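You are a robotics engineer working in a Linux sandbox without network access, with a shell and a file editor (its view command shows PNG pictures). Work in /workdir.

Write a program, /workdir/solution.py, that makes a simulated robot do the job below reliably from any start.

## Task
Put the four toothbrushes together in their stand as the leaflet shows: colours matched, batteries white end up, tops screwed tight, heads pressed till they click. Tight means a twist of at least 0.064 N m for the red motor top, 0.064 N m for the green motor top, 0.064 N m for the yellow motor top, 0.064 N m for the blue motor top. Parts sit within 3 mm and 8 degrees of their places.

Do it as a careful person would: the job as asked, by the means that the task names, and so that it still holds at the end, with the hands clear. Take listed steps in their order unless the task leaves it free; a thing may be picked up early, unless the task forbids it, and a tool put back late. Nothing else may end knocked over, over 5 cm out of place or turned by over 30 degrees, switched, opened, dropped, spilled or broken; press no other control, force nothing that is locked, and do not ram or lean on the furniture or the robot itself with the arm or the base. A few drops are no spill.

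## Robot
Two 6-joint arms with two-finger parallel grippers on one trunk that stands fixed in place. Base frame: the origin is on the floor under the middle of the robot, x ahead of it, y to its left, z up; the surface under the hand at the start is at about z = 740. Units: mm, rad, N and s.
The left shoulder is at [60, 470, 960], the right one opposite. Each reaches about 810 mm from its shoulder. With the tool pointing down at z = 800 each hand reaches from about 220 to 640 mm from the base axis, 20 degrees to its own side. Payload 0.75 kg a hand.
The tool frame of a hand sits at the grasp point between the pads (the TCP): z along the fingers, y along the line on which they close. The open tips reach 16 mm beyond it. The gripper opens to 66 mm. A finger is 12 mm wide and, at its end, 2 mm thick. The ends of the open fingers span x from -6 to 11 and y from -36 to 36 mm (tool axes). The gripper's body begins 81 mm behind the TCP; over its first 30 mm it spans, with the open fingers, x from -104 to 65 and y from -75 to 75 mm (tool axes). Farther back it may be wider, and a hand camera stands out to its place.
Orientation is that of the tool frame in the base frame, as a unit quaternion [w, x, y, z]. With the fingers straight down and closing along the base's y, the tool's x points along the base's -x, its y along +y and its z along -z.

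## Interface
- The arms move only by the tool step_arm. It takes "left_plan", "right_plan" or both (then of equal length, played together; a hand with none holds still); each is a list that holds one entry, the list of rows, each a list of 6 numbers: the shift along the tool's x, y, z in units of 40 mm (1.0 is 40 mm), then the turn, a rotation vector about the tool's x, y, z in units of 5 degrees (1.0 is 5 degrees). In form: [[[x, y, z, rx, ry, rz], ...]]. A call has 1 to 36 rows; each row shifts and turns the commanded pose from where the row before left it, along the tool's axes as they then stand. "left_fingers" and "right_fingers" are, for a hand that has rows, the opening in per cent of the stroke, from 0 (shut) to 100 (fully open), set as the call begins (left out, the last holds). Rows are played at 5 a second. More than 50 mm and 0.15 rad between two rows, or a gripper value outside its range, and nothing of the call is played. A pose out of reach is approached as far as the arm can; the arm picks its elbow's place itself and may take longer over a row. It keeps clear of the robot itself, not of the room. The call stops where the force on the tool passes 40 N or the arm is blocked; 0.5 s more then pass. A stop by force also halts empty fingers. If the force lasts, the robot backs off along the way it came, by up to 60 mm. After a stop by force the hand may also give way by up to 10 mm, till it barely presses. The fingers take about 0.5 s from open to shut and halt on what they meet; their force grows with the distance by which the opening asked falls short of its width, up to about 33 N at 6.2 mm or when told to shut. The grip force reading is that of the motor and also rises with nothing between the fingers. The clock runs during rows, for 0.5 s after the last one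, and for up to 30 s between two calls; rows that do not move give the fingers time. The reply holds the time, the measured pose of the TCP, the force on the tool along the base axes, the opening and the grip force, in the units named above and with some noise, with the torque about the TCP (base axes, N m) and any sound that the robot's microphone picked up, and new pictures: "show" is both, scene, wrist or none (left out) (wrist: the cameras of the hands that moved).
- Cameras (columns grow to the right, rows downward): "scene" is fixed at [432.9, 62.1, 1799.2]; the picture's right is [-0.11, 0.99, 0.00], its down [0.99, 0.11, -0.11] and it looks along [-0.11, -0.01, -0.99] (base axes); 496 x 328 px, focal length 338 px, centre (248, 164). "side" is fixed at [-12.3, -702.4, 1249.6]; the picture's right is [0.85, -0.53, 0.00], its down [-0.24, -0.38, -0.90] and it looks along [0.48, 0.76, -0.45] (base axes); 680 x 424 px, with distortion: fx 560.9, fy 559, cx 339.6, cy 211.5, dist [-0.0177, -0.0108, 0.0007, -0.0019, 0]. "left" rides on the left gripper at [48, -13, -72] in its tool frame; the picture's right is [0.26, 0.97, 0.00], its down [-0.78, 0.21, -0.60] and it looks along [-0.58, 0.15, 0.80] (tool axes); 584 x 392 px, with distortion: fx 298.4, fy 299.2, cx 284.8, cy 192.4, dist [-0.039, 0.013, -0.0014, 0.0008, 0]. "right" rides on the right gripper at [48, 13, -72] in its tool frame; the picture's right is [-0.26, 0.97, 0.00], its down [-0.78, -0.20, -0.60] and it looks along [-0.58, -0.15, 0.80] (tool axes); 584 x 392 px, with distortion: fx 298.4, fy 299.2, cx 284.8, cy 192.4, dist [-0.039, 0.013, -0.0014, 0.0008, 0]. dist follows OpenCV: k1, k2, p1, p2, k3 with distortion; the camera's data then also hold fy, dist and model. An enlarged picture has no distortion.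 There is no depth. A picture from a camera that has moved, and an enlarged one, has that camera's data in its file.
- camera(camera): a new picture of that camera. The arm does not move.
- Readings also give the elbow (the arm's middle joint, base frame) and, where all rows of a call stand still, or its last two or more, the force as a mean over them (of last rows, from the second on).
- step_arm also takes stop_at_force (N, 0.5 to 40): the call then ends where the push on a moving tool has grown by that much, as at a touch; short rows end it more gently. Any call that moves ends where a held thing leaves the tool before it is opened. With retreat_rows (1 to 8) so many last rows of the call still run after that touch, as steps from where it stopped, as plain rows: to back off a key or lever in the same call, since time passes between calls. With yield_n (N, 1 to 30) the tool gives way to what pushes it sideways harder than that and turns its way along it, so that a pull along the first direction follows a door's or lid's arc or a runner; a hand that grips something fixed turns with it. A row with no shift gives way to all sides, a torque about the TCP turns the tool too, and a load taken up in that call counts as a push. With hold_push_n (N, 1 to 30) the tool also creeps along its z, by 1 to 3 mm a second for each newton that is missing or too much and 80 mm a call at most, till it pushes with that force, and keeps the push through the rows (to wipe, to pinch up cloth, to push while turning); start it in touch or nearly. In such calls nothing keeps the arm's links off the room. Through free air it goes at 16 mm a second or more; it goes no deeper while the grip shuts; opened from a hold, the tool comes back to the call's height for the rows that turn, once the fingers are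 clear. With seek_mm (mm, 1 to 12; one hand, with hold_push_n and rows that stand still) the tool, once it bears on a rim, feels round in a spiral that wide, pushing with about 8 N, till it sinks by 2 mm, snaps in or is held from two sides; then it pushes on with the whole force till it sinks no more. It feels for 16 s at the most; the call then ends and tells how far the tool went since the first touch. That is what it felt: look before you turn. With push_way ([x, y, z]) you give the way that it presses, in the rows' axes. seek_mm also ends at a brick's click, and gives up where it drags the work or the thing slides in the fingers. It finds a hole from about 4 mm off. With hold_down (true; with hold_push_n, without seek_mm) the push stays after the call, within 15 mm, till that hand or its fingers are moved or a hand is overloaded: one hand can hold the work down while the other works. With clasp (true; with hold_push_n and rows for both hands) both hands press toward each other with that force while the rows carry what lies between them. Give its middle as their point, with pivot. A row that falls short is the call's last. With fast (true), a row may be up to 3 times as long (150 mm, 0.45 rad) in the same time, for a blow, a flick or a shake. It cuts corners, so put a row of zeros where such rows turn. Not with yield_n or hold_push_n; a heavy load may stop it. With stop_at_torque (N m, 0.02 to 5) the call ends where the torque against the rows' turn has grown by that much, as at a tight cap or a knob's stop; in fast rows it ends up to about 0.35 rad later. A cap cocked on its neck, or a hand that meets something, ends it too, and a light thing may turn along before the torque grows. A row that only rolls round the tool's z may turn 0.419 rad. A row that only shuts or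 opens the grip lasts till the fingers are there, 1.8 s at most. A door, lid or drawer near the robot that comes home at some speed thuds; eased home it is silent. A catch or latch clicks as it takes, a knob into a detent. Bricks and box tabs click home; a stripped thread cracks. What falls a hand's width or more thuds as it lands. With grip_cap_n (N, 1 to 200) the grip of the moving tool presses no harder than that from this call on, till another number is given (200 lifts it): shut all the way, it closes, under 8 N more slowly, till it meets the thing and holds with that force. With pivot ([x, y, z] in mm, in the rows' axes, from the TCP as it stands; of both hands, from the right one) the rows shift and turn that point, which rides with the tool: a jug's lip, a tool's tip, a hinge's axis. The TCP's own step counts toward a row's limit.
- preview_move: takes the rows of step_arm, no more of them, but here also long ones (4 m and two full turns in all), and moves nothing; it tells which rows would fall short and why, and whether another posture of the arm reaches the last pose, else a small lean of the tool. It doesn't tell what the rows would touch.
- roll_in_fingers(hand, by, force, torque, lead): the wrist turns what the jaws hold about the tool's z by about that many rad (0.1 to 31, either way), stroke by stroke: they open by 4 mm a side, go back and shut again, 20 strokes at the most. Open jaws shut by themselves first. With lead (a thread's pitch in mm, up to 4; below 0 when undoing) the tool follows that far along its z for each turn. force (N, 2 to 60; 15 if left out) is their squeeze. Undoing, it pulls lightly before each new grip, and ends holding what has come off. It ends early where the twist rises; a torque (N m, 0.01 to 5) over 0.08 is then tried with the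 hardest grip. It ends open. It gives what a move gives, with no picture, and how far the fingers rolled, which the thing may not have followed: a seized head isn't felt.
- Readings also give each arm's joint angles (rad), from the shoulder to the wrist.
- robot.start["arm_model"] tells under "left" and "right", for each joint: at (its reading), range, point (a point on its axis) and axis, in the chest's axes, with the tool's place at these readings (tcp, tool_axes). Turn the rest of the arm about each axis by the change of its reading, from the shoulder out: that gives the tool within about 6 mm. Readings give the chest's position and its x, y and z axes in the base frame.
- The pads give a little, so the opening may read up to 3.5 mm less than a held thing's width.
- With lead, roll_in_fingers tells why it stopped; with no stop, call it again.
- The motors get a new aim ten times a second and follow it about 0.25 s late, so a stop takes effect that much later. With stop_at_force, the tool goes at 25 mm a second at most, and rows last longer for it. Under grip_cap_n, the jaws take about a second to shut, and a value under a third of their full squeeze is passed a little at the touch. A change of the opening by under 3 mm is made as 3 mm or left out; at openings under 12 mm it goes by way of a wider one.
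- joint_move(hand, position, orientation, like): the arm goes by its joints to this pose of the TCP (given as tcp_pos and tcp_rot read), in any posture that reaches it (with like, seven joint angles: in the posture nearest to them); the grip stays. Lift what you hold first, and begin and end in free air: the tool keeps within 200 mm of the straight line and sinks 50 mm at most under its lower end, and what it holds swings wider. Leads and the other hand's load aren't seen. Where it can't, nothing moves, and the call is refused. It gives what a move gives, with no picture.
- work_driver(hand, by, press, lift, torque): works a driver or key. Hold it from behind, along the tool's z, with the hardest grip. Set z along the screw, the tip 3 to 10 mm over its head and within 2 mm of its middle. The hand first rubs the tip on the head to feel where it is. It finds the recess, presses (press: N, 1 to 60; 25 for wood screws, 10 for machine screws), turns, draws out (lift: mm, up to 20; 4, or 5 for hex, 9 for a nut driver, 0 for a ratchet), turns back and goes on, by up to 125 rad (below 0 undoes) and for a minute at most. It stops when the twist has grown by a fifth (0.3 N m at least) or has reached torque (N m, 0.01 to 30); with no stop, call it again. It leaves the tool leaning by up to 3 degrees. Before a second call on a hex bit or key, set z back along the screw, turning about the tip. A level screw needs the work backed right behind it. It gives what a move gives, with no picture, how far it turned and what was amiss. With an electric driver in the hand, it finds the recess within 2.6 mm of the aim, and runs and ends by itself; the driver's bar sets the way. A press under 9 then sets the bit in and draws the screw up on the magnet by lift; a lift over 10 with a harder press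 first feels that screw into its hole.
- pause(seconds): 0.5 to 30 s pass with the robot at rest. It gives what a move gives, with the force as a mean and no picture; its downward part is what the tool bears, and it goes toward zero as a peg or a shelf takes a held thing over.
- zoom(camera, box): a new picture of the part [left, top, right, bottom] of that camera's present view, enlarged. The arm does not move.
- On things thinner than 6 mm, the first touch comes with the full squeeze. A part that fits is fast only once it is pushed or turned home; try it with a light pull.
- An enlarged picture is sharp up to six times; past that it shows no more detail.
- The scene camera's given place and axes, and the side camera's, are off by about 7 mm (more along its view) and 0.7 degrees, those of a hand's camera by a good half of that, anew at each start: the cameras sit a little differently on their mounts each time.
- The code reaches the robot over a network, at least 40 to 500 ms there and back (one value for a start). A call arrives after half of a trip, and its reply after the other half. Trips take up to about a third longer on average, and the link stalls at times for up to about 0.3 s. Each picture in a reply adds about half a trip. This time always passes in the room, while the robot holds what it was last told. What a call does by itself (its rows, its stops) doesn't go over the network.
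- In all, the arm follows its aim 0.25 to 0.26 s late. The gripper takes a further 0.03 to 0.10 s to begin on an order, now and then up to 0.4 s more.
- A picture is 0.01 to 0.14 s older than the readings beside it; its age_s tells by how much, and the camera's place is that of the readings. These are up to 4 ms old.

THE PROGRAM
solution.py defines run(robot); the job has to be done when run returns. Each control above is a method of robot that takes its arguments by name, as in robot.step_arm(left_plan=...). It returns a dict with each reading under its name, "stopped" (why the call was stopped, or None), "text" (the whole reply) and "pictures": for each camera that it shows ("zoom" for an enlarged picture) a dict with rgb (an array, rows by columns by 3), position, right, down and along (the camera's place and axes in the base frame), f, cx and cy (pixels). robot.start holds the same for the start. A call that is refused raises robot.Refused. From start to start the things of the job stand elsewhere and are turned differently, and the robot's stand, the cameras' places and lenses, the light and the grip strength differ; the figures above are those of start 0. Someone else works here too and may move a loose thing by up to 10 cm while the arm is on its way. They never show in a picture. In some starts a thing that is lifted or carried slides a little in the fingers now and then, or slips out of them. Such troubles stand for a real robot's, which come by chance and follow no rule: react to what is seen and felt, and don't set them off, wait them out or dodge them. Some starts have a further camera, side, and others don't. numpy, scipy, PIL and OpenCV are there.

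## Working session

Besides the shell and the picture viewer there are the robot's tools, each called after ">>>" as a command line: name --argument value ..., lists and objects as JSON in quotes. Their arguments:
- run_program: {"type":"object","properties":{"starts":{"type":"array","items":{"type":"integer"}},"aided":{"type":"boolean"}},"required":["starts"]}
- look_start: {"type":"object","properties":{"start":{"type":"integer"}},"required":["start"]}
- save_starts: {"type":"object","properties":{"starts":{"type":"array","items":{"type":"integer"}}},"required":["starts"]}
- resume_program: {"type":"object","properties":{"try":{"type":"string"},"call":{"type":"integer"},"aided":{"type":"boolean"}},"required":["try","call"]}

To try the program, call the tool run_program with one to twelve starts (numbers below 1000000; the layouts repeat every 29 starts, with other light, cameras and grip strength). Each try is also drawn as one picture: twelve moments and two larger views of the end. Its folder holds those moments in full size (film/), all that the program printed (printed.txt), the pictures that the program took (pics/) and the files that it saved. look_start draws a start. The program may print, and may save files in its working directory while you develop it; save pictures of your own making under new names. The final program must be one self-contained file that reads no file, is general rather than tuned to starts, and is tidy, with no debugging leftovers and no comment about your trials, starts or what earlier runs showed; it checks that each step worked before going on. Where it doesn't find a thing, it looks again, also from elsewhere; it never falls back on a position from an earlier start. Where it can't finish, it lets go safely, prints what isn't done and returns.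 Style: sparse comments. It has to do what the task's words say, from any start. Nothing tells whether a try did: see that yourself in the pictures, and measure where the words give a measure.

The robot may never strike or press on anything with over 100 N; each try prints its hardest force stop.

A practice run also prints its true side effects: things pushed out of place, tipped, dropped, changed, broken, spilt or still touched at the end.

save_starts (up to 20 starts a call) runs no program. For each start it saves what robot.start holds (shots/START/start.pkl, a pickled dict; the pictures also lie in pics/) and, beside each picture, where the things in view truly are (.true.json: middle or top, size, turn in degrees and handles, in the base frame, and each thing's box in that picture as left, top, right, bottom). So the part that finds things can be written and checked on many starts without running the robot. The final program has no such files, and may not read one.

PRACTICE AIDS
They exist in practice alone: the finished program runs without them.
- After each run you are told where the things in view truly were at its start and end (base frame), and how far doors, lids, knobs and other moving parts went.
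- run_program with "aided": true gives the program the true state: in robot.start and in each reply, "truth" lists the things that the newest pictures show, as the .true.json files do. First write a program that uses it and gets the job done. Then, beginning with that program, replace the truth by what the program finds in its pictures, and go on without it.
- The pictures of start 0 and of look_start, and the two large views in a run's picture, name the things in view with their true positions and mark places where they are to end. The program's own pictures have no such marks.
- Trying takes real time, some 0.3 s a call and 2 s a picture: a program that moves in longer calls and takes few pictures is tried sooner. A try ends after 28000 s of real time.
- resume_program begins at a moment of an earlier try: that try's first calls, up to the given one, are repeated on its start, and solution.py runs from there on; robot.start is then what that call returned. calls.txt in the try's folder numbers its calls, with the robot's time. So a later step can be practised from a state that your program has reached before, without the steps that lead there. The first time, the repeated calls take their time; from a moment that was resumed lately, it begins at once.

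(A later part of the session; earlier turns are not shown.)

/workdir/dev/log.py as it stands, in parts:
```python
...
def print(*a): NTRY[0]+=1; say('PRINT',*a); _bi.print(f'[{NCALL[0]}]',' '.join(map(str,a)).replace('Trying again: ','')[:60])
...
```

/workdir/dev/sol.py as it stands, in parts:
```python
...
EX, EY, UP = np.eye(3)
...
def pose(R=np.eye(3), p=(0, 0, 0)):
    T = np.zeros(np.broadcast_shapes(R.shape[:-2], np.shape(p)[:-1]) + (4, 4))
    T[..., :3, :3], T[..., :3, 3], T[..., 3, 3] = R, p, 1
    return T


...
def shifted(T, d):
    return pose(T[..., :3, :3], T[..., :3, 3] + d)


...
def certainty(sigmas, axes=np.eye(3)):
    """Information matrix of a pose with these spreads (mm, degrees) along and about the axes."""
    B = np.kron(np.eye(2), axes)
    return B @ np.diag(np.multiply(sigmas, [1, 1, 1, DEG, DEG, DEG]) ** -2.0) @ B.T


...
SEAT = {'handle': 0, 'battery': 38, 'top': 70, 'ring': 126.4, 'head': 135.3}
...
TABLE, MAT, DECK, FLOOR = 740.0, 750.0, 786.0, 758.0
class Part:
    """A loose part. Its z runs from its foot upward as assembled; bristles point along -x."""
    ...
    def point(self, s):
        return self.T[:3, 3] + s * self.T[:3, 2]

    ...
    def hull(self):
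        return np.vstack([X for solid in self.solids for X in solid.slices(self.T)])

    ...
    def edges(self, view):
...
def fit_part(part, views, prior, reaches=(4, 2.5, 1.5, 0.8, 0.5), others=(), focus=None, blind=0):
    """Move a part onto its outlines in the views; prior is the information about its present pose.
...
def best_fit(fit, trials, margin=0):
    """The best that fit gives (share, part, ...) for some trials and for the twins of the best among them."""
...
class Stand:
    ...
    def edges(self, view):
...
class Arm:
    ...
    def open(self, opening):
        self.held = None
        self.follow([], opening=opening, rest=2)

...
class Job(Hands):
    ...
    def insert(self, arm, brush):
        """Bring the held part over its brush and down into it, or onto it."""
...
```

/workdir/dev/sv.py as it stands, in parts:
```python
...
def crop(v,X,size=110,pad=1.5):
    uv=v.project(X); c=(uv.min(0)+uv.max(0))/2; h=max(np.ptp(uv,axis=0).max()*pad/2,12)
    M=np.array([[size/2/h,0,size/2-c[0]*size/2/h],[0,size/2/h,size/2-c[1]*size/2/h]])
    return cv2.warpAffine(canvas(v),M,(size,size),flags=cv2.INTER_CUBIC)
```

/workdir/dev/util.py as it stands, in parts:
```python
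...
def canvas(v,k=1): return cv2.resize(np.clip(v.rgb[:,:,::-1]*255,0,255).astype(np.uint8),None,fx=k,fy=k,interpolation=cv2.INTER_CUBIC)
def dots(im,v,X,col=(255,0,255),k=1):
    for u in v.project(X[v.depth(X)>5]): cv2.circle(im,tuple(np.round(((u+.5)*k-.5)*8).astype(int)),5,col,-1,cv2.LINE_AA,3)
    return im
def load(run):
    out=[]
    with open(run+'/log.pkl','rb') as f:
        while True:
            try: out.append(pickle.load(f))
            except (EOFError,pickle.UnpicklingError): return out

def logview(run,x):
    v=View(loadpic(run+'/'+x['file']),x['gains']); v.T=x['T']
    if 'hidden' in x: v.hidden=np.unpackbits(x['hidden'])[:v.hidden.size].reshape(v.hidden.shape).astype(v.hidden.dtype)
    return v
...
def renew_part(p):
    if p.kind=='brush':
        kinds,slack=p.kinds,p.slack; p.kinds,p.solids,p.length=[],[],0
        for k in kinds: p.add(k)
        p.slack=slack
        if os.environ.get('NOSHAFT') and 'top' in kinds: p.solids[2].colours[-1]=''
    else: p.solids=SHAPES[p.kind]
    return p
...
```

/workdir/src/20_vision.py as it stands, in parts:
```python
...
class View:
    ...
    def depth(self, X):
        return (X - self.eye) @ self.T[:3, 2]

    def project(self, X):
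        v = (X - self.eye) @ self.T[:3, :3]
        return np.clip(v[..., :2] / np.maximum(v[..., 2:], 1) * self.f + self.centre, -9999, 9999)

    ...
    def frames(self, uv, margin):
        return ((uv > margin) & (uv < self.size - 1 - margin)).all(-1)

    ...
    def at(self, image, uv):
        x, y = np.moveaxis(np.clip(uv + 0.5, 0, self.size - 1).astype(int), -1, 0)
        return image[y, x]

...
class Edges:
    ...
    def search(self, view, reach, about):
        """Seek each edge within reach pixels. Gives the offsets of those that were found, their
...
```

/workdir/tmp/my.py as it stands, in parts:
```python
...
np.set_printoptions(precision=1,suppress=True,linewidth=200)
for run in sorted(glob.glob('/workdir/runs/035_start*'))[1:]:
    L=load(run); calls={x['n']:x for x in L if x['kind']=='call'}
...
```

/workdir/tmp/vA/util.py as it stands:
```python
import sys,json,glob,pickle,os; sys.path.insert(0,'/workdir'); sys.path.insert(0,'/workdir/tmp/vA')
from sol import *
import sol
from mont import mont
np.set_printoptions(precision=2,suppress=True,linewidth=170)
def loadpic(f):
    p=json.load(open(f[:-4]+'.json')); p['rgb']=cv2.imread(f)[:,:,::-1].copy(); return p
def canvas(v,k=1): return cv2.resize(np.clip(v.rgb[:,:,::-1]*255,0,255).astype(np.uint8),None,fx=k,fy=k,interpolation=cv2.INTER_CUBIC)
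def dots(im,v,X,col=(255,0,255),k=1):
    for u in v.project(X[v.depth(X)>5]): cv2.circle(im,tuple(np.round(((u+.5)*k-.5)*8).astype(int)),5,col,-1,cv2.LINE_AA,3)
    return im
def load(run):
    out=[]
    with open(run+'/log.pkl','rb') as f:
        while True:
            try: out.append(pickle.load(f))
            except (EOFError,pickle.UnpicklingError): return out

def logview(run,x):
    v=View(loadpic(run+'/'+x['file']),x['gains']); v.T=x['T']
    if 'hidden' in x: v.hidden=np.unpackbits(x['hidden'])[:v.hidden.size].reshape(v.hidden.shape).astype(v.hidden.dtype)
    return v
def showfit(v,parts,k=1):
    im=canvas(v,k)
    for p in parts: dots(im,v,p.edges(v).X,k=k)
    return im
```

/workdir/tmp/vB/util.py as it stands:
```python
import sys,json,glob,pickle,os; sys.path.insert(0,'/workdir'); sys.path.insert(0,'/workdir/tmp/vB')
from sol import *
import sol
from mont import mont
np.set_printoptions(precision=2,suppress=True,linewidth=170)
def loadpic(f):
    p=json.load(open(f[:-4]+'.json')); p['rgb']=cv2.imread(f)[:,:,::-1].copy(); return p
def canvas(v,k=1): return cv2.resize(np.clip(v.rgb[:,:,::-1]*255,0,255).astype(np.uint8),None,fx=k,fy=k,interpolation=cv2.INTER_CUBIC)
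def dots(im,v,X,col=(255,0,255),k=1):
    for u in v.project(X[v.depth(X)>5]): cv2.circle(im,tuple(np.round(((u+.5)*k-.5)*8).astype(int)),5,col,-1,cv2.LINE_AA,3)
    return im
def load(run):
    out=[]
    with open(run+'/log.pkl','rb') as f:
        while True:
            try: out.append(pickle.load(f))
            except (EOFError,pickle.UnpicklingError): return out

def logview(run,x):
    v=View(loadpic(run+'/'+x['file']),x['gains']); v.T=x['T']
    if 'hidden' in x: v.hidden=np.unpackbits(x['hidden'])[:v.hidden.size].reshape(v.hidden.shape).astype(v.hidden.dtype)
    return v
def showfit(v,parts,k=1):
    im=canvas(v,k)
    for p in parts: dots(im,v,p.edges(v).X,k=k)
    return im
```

View /workdir/tmp/m.png

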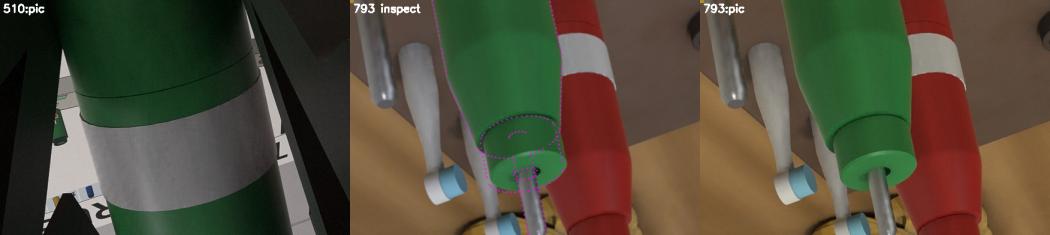

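```bash
cd /workdir/dev && export OMP_NUM_THREADS=1 OPENBLAS_NUM_THREADS=1 && cat rm.py; grep -h "inspect .* ring" ../runs/035*/log.txt | sed 's/.*inspect//; s/TRUE.*//' | awk '{printf "%s | ", $0; if (NR%2==0) print ""}' | sed 's/\[[^]]*\] \[[^]]*\] \[/[/g' | cut -c1-150
```

```text
import sys; sys.path.insert(0,'/workdir/dev')
from util import *
import re
rng=np.random.default_rng(0); IM=[]
for run in sorted(glob.glob('/workdir/runs/'+sys.argv[1]+'*')):
    L=load(run); calls={x['n']:x for x in L if x['kind']=='call'}; out=[]
    for x in L:
        if x['kind']=='fit' and x['tag']==sys.argv[2] and x['parts'][0].kind=='head':
            p=renew_part(x['parts'][0]); v=logview(run,x)
            tr=[t for t in calls[x['n']]['r'].get('truth') or [] if 'head' in t['name'] and norm(t['centre']-p.middle)<25]
            if p.axis[2]<.98: continue
            ty=tr[0]['yaw']+90 if tr else np.nan; res=[]
            for d in (-10,0,10):
                q=copy(p); q.T=pose(rot_z((d+np.nan_to_num(ty))*DEG),p.T[:3,3])
                s=fit_part(q,[v],resting(q,3,2),(3.5,2,1.2,.8,.5)); res.append((log_rot(q.T[:3,:3])[2]/DEG,s))
            res=np.array(res); out.append(f"{x['n']}:{ty:.0f}|{log_rot(p.T[:3,:3])[2]/DEG:.0f}>{'/'.join(f'{a:.0f}' for a in res[:,0])}({res[1,1]:.2f})")
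            if f"{run[-3:]}:{x['n']}" in sys.argv: IM.append(showfit(v,[q]))
    print(run[-3:],*out)
if IM:
    IM=[cv2.resize(i,(438,294),interpolation=cv2.INTER_AREA) for i in IM]; IM+=[0*IM[0]]*(-len(IM)%4); cv2.imwrite('/workdir/tmp/m.png',np.vstack([np.hstack(IM[i:i+4]) for i in range(0,len(IM),4)]))
 blue ring True [0.51, 0.08, 0.08, 0.1]  |  red ring True [0.53, 0.17, 0.1, 0.0]  | 
 green ring True [0.48, 0.35, 0.14, 0.13]  |  yellow ring True [0.57, 0.25, 0.13, 0.0]  | 
 blue ring True [0.76, 0.52, 0.06, 0.03]  |  red ring True [0.65, 0.17, 0.09, 0.0]  | 
 green ring True [0.6, 0.25, 0.25, 0.02]  |  yellow ring True [0.74, 0.23, 0.13, 0.04]  | 
 blue ring True [0.54, 0.23, 0.05, 0.0]  |  red ring True [0.63, 0.29, 0.13, 0.02]  | 
 green ring True [0.48, 0.31, 0.13, 0.19]  |  yellow ring True [0.6, 0.16, 0.09, 0.05]  | 
 blue ring True [0.6, 0.52, 0.13, 0.0]  |  red ring True [0.55, 0.07, 0.1, 0.0]  | 
 green ring True [0.57, 0.25, 0.22, 0.0]  |  yellow ring True [0.64, 0.3, 0.08, 0.0]  | 
 blue ring True [0.53, 0.3, 0.18, 0.07]  |  red ring True [0.6, 0.2, 0.14, 0.0]  | 
 green ring True [0.57, 0.25, 0.14, 0.12]  |  yellow ring True [0.5, 0.12, 0.18, 0.02]  | 
 blue ring True [0.57, 0.25, 0.18, 0.0]  |  red ring True [0.67, 0.27, 0.12, 0.0]  | 
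 green ring True [0.49, 0.22, 0.26, 0.0]  |  yellow ring True [0.55, 0.21, 0.09, 0.08]  | 
 blue ring True [0.6, 0.29, 0.07, 0.0]  |  red ring True [0.67, 0.16, 0.09, 0.0]  | 
 green ring False [0.34, 0.17, 0.07, 0.17]  |  green ring True [0.54, 0.18, 0.21, 0.02]  | 
 yellow ring True [0.65, 0.29, 0.1, 0.11]  |  blue ring True [0.58, 0.25, 0.07, 0.0]  | 
 red ring True [0.63, 0.22, 0.08, 0.0]  |  green ring True [0.58, 0.19, 0.04, 0.0]  | 
 yellow ring True [0.53, 0.23, 0.19, 0.07]  |  blue ring True [0.49, 0.38, 0.15, 0.05]  | 
 red ring True [0.7, 0.24, 0.12, 0.0]  |  green ring True [0.52, 0.21, 0.03, 0.11]  | 
```

```bash
cd /workdir/dev && export OMP_NUM_THREADS=1 OPENBLAS_NUM_THREADS=1 && cat > ../tmp/ri.py <<'E'
import sys; sys.path.insert(0,'/workdir/dev')
from util import *
def trial(v,b,xy,others):
    p=Part('ring',b.colour,pose(p=b.point(SEAT['ring']))); prior=certainty([xy,xy,3,.5,.5,15])
    return best_fit(lambda t:(fit_part(t,[v],prior,others=others),t),[p.at(shifted(p.T,l*UP)) for l in (0,5,10,16)],.03)
pos=[];neg=[];IM=[]
for run in sorted(glob.glob('/workdir/runs/035_start*')):
    L=load(run); prev=None
    for x in L:
        if x['kind']=='fit' and x['parts'][0].kind=='ring' and len(x['parts'])>1:
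            b=renew_part(x['parts'][1])
            if x['tag']=='inspect':
                v=logview(run,x); r=[trial(v,b,xy,[]) for xy in (.4,.8)]; pos.append([r[0][0],r[1][0],r[1][1].point(0)[2]-FLOOR-SEAT['ring']])
                if r[1][0]<.52 and len(IM)<8:
                    q=r[1][1]; e=q.edges(v); off,J,c=e.search(v,3,q.middle); im=canvas(v); dots(im,v,e.X); IM.append(im)
            elif x['tag']=='held' and prev is not None and prev['n']==x['n'] and 'zoom' in x['file']:
                v=logview(run,x); neg.append([trial(v,b,xy,[])[0] for xy in (.4,.8)])
            prev=x
pos=np.array(pos);neg=np.array(neg)
print(np.percentile(pos,[0,10,25,50,100],axis=0).T, np.percentile(neg,[50,90,100],axis=0).T,len(pos),len(neg))
IM=[cv2.resize(i,(380,255),interpolation=cv2.INTER_AREA) for i in IM]; IM+=[0*IM[0]]*(-len(IM)%4); cv2.imwrite('/workdir/tmp/m.png',np.vstack([np.hstack(IM[i:i+4]) for i in range(0,len(IM),4)]))
E
python3 ../tmp/ri.py
```

```text
[[ 0.34  0.45  0.51  0.57  0.74]
 [ 0.32  0.45  0.51  0.57  0.75]
 [-2.22 -1.04 -0.82 -0.59  0.25]] [[0.12 0.26 0.35]
 [0.12 0.26 0.34]] 36 40
```

View /workdir/tmp/m.png

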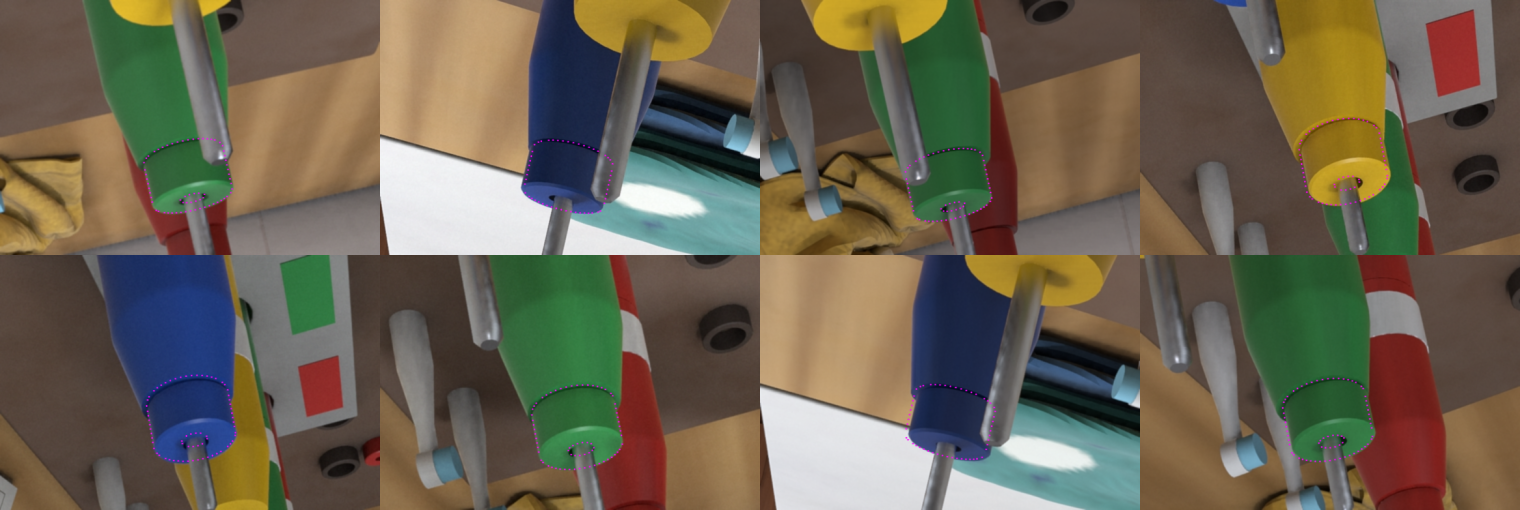

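```bash
cd /workdir/dev && export OMP_NUM_THREADS=1 OPENBLAS_NUM_THREADS=1 && sed -i "s/prior=certainty(\[xy,xy,3,.5,.5,15\])/p.covered=FLOOR+SEAT['ring']+2; prior=certainty([xy,xy,3,.5,.5,15])/; s/r\[1\]\[0\]<.52/r[1][0]<.62/" ../tmp/ri.py && python3 ../tmp/ri.py
```

```text
[[ 0.28  0.54  0.6   0.65  0.77]
 [ 0.49  0.6   0.64  0.67  0.75]
 [-1.96 -0.93 -0.66 -0.44  0.61]] [[0.1  0.21 0.42]
 [0.12 0.23 0.42]] 36 40
```

View /workdir/tmp/m.png

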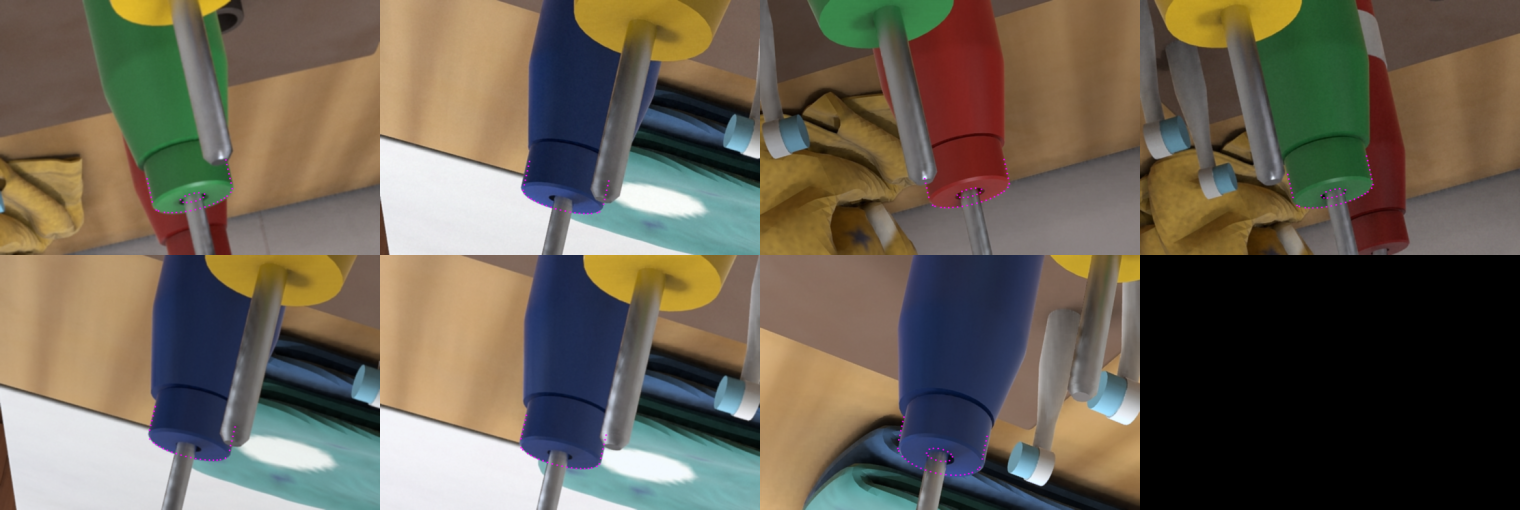

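```bash
cd /workdir/dev && export OMP_NUM_THREADS=1 OPENBLAS_NUM_THREADS=1 && grep -H "ring.*TRUE.* t\(18\|17\|9\|8\)[0-9] " ../runs/03[345]*/log.txt | grep "measure\|inspect" | sed 's/\.\.\/runs\///; s/moved.*TRUE//; s/\[[-0-9. e]*\] \[[-0-9. e]*\] \[.*TRUE//' | cut -c1-120
```

```text
033_start118/log.txt:[695 1586s]  measure yellow ring False  [240.0, -178.0, 744.0] t180 y-165.0
033_start118/log.txt:[697 1589s]  measure yellow ring True  [240.0, -178.0, 744.0] t180 y-165.0
033_start118/log.txt:[717 1621s]  inspect yellow ring True  [436.0, 29.0, 889.0] t180 y58.0
033_start124/log.txt:[971 2178s]  measure red ring True  [342.0, 11.0, 748.0] t90 y88.0
033_start124/log.txt:[992 2217s]  inspect red ring True  [488.0, 103.0, 889.0] t180 y-79.0
033_start125/log.txt:[878 2198s]  measure green ring True  [339.0, 12.0, 748.0] t90 y62.0
033_start125/log.txt:[901 2262s]  measure green ring True  [373.0, 195.0, 759.0] t90 y-177.0
035_start129/log.txt:[678 1650s]  measure green ring True  [294.0, -10.0, 748.0] t90 y-90.0
035_start129/log.txt:[699 1688s]  inspect green ring True  [435.0, 89.0, 889.0] t180 y-24.0
035_start134/log.txt:[775 1825s]  measure red ring True  [338.0, 227.0, 744.0] t180 y10.0
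035_start134/log.txt:[795 1860s]  inspect red ring True  [485.0, 102.0, 889.0] t180 y-31.0
035_start137/log.txt:[846 1832s]  measure yellow ring True  [340.0, -58.0, 749.0] t90 y-100.0
035_start137/log.txt:[866 1863s]  inspect yellow ring True  [485.0, -22.0, 889.0] t180 y-1.0
035_start139/log.txt:[862 2024s]  measure yellow ring False  [334.0, -312.0, 744.0] t180 y-44.0
```

```bash
cd /workdir/dev && export OMP_NUM_THREADS=1 OPENBLAS_NUM_THREADS=1 && grep "measure .* ring" ../runs/035_start13[04]/log.txt | cut -c1-70; cat > ../tmp/rf.py <<'E'
import sys; sys.path.insert(0,'/workdir/dev')
from sv import *
ims=[]
for run,tag,n in (('033_start118','measure',697),('035_start134','measure',775),('033_start118','inspect',717),('035_start134','inspect',795),('035_start129','measure',678),('035_start137','measure',846),('035_start134','measure',None),('035_start130','measure',None),('035_start133','measure',None),('035_start134','inspect',None)):
    run='/workdir/runs/'+run
    xs=[x for x in load(run) if x['kind']=='fit' and x['tag']==tag and x['parts'][0].kind=='ring' and (n is None and x['n'] not in(775,795) or x['n']==n)]
    x=xs[0]; c=crop(logview(run,x),renew_part(x['parts'][0]).hull(),290,1.2); cv2.putText(c,f"{run[-3:]} {x['n']} {'up' if n is None else 'other'}",(4,16),0,.55,(255,255,255),2); ims.append(c)
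cv2.imwrite('/workdir/tmp/m.png',np.vstack([np.hstack(ims[:5]),np.hstack(ims[5:])]))
E
python3 ../tmp/rf.py
```

```text
../runs/035_start130/log.txt:[600 1487s]  measure blue ring False move
../runs/035_start130/log.txt:[602 1491s]  measure blue ring True moved
../runs/035_start130/log.txt:[624 1538s]  measure red ring True moved 
../runs/035_start130/log.txt:[648 1590s]  measure green ring True move
../runs/035_start130/log.txt:[676 1648s]  measure yellow ring True mov
../runs/035_start134/log.txt:[748 1773s]  measure blue ring True moved
../runs/035_start134/log.txt:[775 1825s]  measure red ring True moved 
../runs/035_start134/log.txt:[798 1873s]  measure green ring True move
../runs/035_start134/log.txt:[823 1929s]  measure yellow ring True mov
```

View /workdir/tmp/m.png

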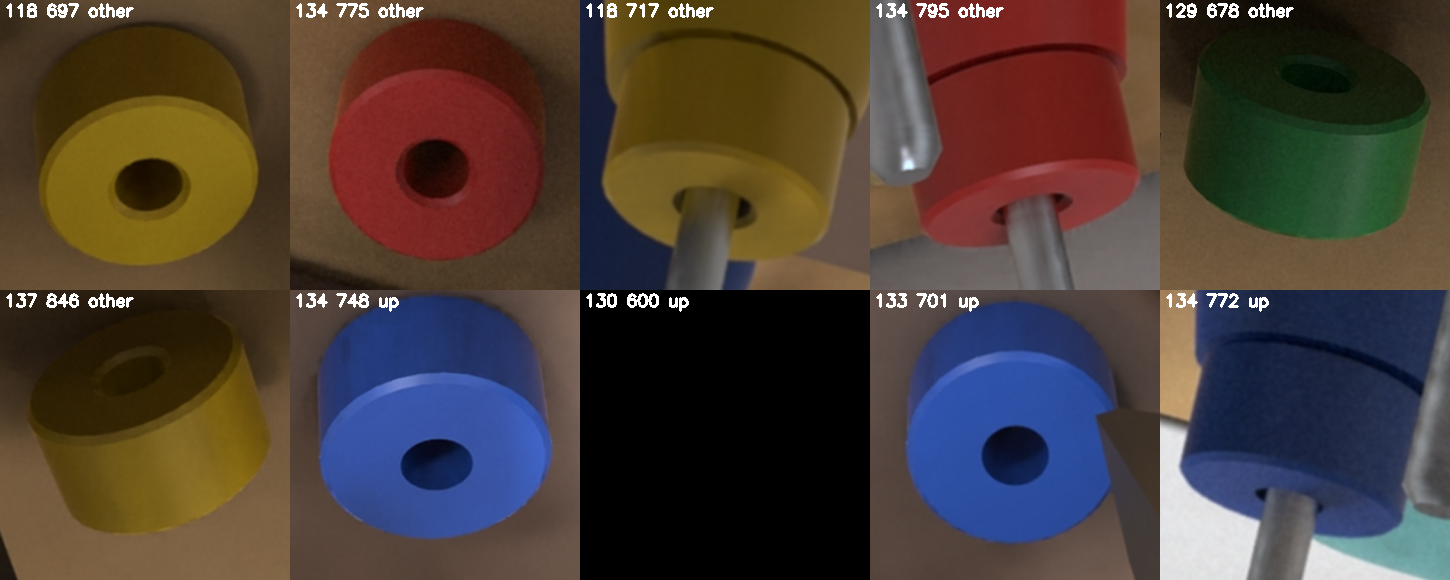

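```bash
cd /workdir/dev && export OMP_NUM_THREADS=1 OPENBLAS_NUM_THREADS=1 && grep -h "top z" ../runs/035*/log.txt | sed 's/.*\[\(0\.[0-9]*\)\].*/\1/' | sort -n | head -12 | tr '\n' ' '; echo; cat > ../tmp/rc.py <<'E'
import sys; sys.path.insert(0,'/workdir/dev')
from sv import *
out=[]
for run in sorted(glob.glob('/workdir/runs/0[23]*_start*')):
    if not os.path.exists(run+'/log.pkl'): continue
    try: L=load(run)
    except Exception as e: continue
    for x in L:
        if x['kind']=='fit' and x.get('tag')=='measure' and x['parts'] and x['parts'][0].kind=='ring' and 'zoom' in x['file']:
            m=re.search(r't(\d+) y(\S+)',x.get('truth') or '')
            try: v=logview(run,x)
            except Exception: continue
            p=renew_part(x['parts'][0])
            if not v.frames(v.project(p.middle),30) or v.depth(p.middle)>220: continue
            out.append((run.split('/')[-1],x['n'],v,p,int(m[1]) if m else -1))
pickle.dump(out,open('/workdir/tmp/rings.pkl','wb')); print(len(out),[(o[0][-3:],o[4]) for o in out if o[4]>5])
E
python3 ../tmp/rc.py
```

```text
0.3 0.36 0.45 0.47 0.49 0.5 0.5 0.51 0.53 0.55 0.57 0.57 
90 [('118', 180), ('120', 34), ('122', 44), ('122', 44), ('124', 90), ('125', 90), ('125', 90), ('129', 90), ('134', 180), ('136', 40), ('136', 40), ('137', 90)]
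```

```bash
cd /workdir && wc -l src/* && cat src/70_job.py
```

```text
   124 src/10_geometry.py
   185 src/20_vision.py
   241 src/30_parts.py
   133 src/35_stand.py
    34 src/38_hand.py
   331 src/40_arm.py
    83 src/45_eyes.py
   202 src/50_finding.py
   243 src/55_plans.py
   327 src/60_handling.py
   315 src/70_job.py
  2218 total


# ---------------------------------------------------------------- the job

class Job(Hands):
    """The steps of the leaflet."""

    def on(self, brush, height):
        return pose(self.world.stand.T[:3, :3], brush.point(height))

    def align(self, arm, view, brush, height):
        """Shift a view, and its hand, so that a brush is seen in its place near a height."""
        trial, ray = copy(brush), unit(brush.point(height) - view.eye)
        trial.covered = max(brush.covered, FLOOR + min(height, SEAT['ring']) - 45)
        prior = block_diag(np.linalg.inv(arm.doubt + 0.3 * np.eye(3)), 1e8 * np.eye(3))
        others = self.world.things(brush) + [brush.newcomer] * ('top' in brush.kinds and bool(brush.newcomer))
        share = brush.solids and fit_part(trial, [view], prior, (6, 4, 2.5, 1.5, 0.8, 0.5), others, height, blind=30)
        shift = brush.point(height) - trial.point(height)
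        if not share or share < (0.56 if arm.held else 0.45) or norm(shift) > 3 + np.sqrt(3 * np.trace(arm.doubt)):
            arm.doubt = arm.doubt + 0.3 * np.eye(3)
            return False
        view.T = shifted(view.T, shift)
        arm.correct(shift)
        arm.doubt = 0.04 * np.eye(3) + ray @ arm.doubt @ ray * np.outer(ray, ray)
        return True

    def sight(self, arm, brush, views=None):
        """Measure where the held part is over a brush, in a view of each hand. False if it is not seen."""
        part = arm.held
        X = np.vstack([swollen(part.hull(), 5), circle(brush.point(ENTRY[part.kind] - 25), 17)[0]])
        views = views or {hand: self.eyes.close_up(hand, X) for hand in self.arms}
        for hand, view in views.items():
            self.align(hand, view, brush, ENTRY[part.kind])
        return self.see_held(arm, views[arm], views[self.other(arm)], [brush] if brush.solids else [])

    def over(self, arm, brush, gap, aside=0 * EX, lean=0 * EX):
        """The tool's pose with which the held part is some way over its entry."""
        T = self.on(brush, ENTRY[arm.held.kind] + gap)
        return twisted(T, np.r_[aside, lean], T[:3, 3]) @ inv(arm.hold)

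    def askew(self, arm, brush):
        T = self.over(arm, brush, 0)
        return self.world.cost(arm, T, arm.reading('gripper_width'), PLACING[:2], [arm.held]) == np.inf

    def entered(self, part, brush):
        """Whether the held part has found its way in. A head that misses the shaft goes too far."""
        if part.kind == 'head':
            return self.link.clicked or -10.7 < gap_of(part) < -2.5
        return gap_of(part) < -{'top': 2, 'handle': 24}.get(part.kind, 12) and norm((part.point(0) - brush.foot)[:2]) < 15

    def offer(self, arm, brush, tried):
        """Set the held part on its entry, twice at the most, while the other hand watches from a new side."""
        part, spy, over = arm.held, self.other(arm), partial(self.over, arm, brush)
        kind, entry, clear = part.kind, ENTRY[part.kind], brush.proud(part.kind)
        fall = 4 + int(entry - min(RELEASE[kind], entry - 3)) // 3
        way, lean = plan_draw(self.world, arm, self.on(brush, entry))
        poses = [arm.T, over(clear + 10, lean=lean), over(RELEASE[kind] - entry)]
        tried.append(self.watch(spy, brush.point(entry + 5), [brush, part], poses, tried))
        seen = self.sight(arm, brush, {spy: tried[-1], arm: self.view(arm)})
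        if self.askew(arm, brush):
            raise Trouble(f'the {part} has slid too far in the fingers')
        way, lean = plan_draw(self.world, arm, self.on(brush, entry), spy.bulk())
        before, beyond = np.outer(DRAW[kind], way)
        for again in (len(tried) > 1, True):
            if lean.any() or abs(gap_of(part) - clear - 22) > 8 or norm((part.point(0) - brush.foot)[:2]) > 6:
                arm.line(over(clear + 16, lean=lean), 6)
            arm.line(over(clear + 7, lean=lean), 4, rest=2)
            if not self.sight(arm, brush) and not seen:
                raise Trouble(f'the {part} is not seen in the fingers')
            arm.settle(over(clear + 3.5, before * (not clear), lean), 2.5, 1 if lean.any() else 0.7, 2)
            if clear:
                # the top first passes over the battery, which then keeps it from straying
                arm.line(over(3.5, lean=lean), 2, rest=1, free=False)
                arm.line(over(3, before, lean), 2, free=False)
            if not clear or gap_of(part) < 5.3:
                arm.line(over(-1.5, before, lean), 2, free=False)
                if lean.any():
                    arm.draw([over(-1, beyond, lean), over(-1, beyond * 0.7), over(-1)], fall)
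                else:
                    arm.bear_down(2.5, rest=fall)
                if not self.entered(part, brush) and kind != 'head' and (again or not clear):
                    arm.bear_down(4, rest=3, seek_mm=3)
                if clear:
                    self.sight(arm, brush)
                if self.entered(part, brush):
                    return
            arm.line(shifted(arm.T, (clear + 16 - gap_of(part)) * UP), 6)
        raise Trouble(f'the {part} does not go in')

    def insert(self, arm, brush):
        """Bring the held part over its brush and down into it, or onto it."""
        part, clear, tried = arm.held, brush.proud(arm.held.kind), []
        self.link.clicked = False
        for left in (2, 1, 0):
            self.travel(arm, self.over(arm, brush, clear + 26))
            try:
                return self.offer(arm, brush, tried)
            except Trouble:
                held = arm.reading('gripper_width') > 2
                if held and self.entered(part, brush):
                    return
                if not (held and left) or self.askew(arm, brush):
                    raise
            arm.line(shifted(arm.T, max(clear + 26 - gap_of(part), 0) * UP), 8)

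    def inspect(self, spy, brush, part):
        """Look for a part that was let go on a brush, if need be from more sides. True if it is there."""
        seat, tried = SEAT[part.kind], []
        part.T, part.covered = self.on(brush, seat), FLOOR + (ENTRY[part.kind] + 1) * (part.kind in ('handle', 'battery'))
        for count in range(4):
            if count or np.abs(spy.q - PARK).max() < 0.3:
                spy = self.other(spy) if count % 2 else spy
                self.park(self.other(spy))
                tried.append(self.watch(spy, brush.point(max(seat + 15, ENTRY[part.kind] + 5)), [brush], tried=tried))
            close = self.eyes.close_up(spy, swollen(np.vstack([part.hull(), brush.point(seat - 20)]), 12))
            self.align(spy, close, brush, seat)
            prior, others = certainty([0.4, 0.4, 3, 0.5, 0.5, 15]), self.world.things(brush)
            share, best = best_fit(lambda trial: (fit_part(trial, [close], prior, others=others), trial),
                                   [part.at(shifted(part.T, lift * UP)) for lift in (0, 5, 10, 16)], 0.03)
            if share > 0.48:
                part.T = best.T
                break
        part.covered = -np.inf
        return share > 0.48

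    def turn_top(self, brush, stroke, alone):
        """Take the top of a brush and turn it clockwise, one stroke each time that this is resumed."""
        arm, opening = stroke.arm, WIDTH['top'] + 10
        # bearing down stretches the arm a little
        poses = pose(p=brush.foot - 1.2 * alone * unit((brush.foot - arm.shoulder) * [1, 1, 0])) @ stroke.poses
        view = self.view(arm, self.travel(arm, backed(poses[0], 60), alone, opening=opening, rest=2, show='wrist'))
        self.align(arm, view, brush, SEAT['top'] + 20)
        arm.settle(backed(poses[0], 38), 10, 2.5, 9, poses[0][:3, 2])
        path = list(arm.solve_all(poses)[0])
        while True:
            arm.settle(poses[0], 10, 1.5 if alone else 3, 4)
            arm.close(WIDTH['top'], 200 if alone else 15)
            if alone:
                arm.bear_down(3, thinned(path, arm.q - path[0]))
            else:
                arm.follow(thinned(path, arm.q - path[0]), rest=1, free=False)
            arm.open(opening)
            yield stroke.sweep
            arm.follow(thinned(path[::-1]))

    def run_down(self, brush):
        """Screw a top down with one hand; at the end the handle turns along."""
        stroke = min((plan_stroke(self.world, arm, brush) for arm in self.arms), key=by_cost)
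        if stroke.poses is not None:
            turned = 0
            for sweep in self.turn_top(brush, stroke, True):
                turned += sweep
                if turned > 6.3 * np.pi:
                    break
            self.withdraw(stroke.arm, distance=55, prefer=-stroke.arm.T[:3, 2])
        brush.slack = 1

    def tighten(self, brush):
        """Hold the handle and turn the top till it sinks no more and the fingers slip on it."""
        holder, hold, stroke = plan_hold(self.world, self.arms, brush)
        T = pose(p=brush.foot) @ hold
        view = self.view(holder, self.travel(holder, backed(T, 55), opening=WIDTH['handle'] + 8, rest=2, show='wrist'))
        self.align(holder, view, brush, SEAT['top'])
        holder.settle(backed(T, 22), 10, 1.5, 3, T[:3, 2])
        holder.settle(T, 8, 1.2, 2.5, T[:3, 2])
        holder.close(WIDTH['handle'])
        top = Part('top', brush.colour, self.on(brush, SEAT['top']))
        before, turned, total = self.top_height(holder, top), 0, 0
        for sweep in self.turn_top(brush, stroke, False):
            turned, total = turned + sweep, total + sweep
            if turned > 80 * DEG:
                now = self.top_height(holder, top)
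                tight = before - now < 0.45 * PITCH * turned / (2 * np.pi) and holder.grips(WIDTH['handle'])
                before, turned = now, 0
                if tight or total > 8 * np.pi:
                    break
        self.withdraw(stroke.arm, distance=55, prefer=-stroke.arm.T[:3, 2])
        self.park(stroke.arm)
        holder.open(WIDTH['handle'] + 8)
        self.withdraw(holder, distance=55, prefer=-holder.T[:3, 2])
        if top.point(0)[2] > FLOOR + SEAT['top'] + 3.5:
            self.run_down(brush)
            raise Trouble(f'the {top} had not caught its thread')
        if not tight:
            raise Trouble(f'the {top} is not tight')
        brush.slack = 0

    def top_height(self, holder, top):
        """The height of the top's foot over the fingers that hold the handle."""
        close = self.eyes.close_up(holder, swollen(top.hull()[:64], 10))
        if fit_part(top, [close], certainty([1, 1, 4, 0.5, 0.5, 1]), (6, 3, 1.5, 0.8, 0.5)) < 0.25:
            raise Trouble(f'the {top} is not seen')
        return (top.point(0) - holder.T[:3, 3]) @ top.axis

    def choose(self, kind, brush):
        """The loose part that goes on a brush next."""
        for _ in range(3):
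            while self.stale:
                self.survey()
            parts = [p for p in self.world.parts if p.kind == kind and p.colour not in set(COLOURS) - {brush.colour}]
            if parts:
                side = np.sign(brush.foot[1] - self.world.stand.T[1, 3])
                return max(parts, key=lambda part: (self.world.perched(part), side * part.middle[1]))
            self.stale = True
        raise Trouble(f'no {kind} for the {brush} is to be found')

    def place(self, part, brush, avoid):
        """Take a part and let it go on a brush. Gives the hand that is free to watch."""
        goal = self.on(brush, RELEASE[part.kind])
        for _ in range(4):
            move = self.grip(part, goal, avoid)
            arm = move.arm
            # a head that is on the shaft would lift the brush, so it is put right where it is
            on_shaft = part.kind == 'head' and norm(part.point(0) - goal[:3, 3]) < 12 and part.axis[2] > 0.98
            if on_shaft:
                break
            self.withdraw(arm, prefer=UP * (20 if abs(part.axis[2]) > 0.95 else 1))
            if move.final:
                self.insert(arm, brush)
                break
            self.set_down(arm, move.goal, move.opening)
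            avoid.pop()
        else:
            raise Trouble(f'no grip on the {part} suits its place')
        self.world.parts.remove(part)
        self.loose.remove((part.kind, part.colour))
        arm.held, brush.newcomer, high = None, part, part.point(0)[2] - goal[2, 3]
        if on_shaft:
            self.link.clicked = high < 2.5
            arm.line(pose(goal[:3, :3], part.point(0)) @ inv(arm.hold), rest=1, free=False)
        if part.kind == 'head':
            arm.press(range(8, 37, 4), high + 5)
        arm.open(move.opening)
        self.withdraw(arm, distance=55)
        return self.other(arm)

    def mount(self, kind, brush, avoid):
        """Put the next part on a brush, and see that it sits right."""
        if any(arm.held for arm in self.arms):
            raise Trouble('a hand is not free')
        spy = self.arms[0] if brush.newcomer else self.place(self.choose(kind, brush), brush, avoid)
        part = brush.newcomer
        seen = self.inspect(spy, brush, part)
        brush.newcomer = None
        off = twist(self.on(brush, SEAT[kind]), part.T, part.point(0))
        if kind == 'head':
            right = off[2] < 3 and abs(off[5]) < 5.5 * DEG if seen else self.link.clicked
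        else:
            right = seen and off[2] < (8.5 if kind == 'top' else 3)
        if right:
            return brush.add(kind)
        self.loose.append((part.kind, part.colour))
        self.world.parts.append(part)
        self.stale = self.stale or not seen
        raise Trouble(f'the {part} is not in its place')

    def attempt(self, step, *arguments, tries=6):
        for count in range(tries):
            try:
                return step(*arguments)
            except Trouble as trouble:
                print(f'Trying again: {trouble}.' if count + 1 < tries else f'Giving up: {trouble}.')
                self.let_go()
        raise Trouble('a step failed every time')

    def hardship(self, kind, brush):
        try:
            return Planner(self.world, self.arms, self.choose(kind, brush)).plan(self.on(brush, RELEASE[kind])).cost
        except Trouble:
            return np.inf

    def assemble(self):
        brushes = [self.world.brushes[self.world.stand.colours[k]] for k in (0, 3, 2, 1)]
        for kind in SEAT:
            while waiting := [brush for brush in brushes if kind not in brush.kinds or brush.slack]:
                brush = max(waiting, key=lambda brush: brush.slack)
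                if brush.slack:
                    self.attempt(self.run_down if brush.slack > 1 else self.tighten, brush)
                    continue
                if self.hardship(kind, brush) > 14:
                    brush = min(waiting, key=lambda brush: self.hardship(kind, brush))
                self.attempt(self.mount, kind, brush, [])

    def report(self):
        for brush in self.world.brushes.values() if self.world else ():
            missing = [kind for kind in SEAT if kind not in brush.kinds] + ['tightening'] * bool(brush.slack)
            if missing:
                print(f'Not done on the {brush}: {", ".join(missing)}.')


def gap_of(part):
    """How far the foot of a part is over its entry."""
    return part.point(0)[2] - FLOOR - ENTRY[part.kind]


def thinned(path, offset=0):
    """A path with as few rows as its turns allow."""
    step = 4 if np.abs(np.diff(path, axis=0))[:, :5].max() < 0.01 else 1
    return [q + offset for q in path[step:-1:step] + path[-1:]]


def run(robot):
    job = Job(robot)
    try:
        job.calibrate()
        job.assemble()
        print('All four toothbrushes are put together.')
    except Trouble as trouble:
        print(f'Stopped: {trouble}.')
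        job.report()
    for arm in job.arms if job.world else ():
        try:
            job.park(arm)
        except Trouble as trouble:
            print(f'The {arm.side} arm stays where it is: {trouble}.')
```

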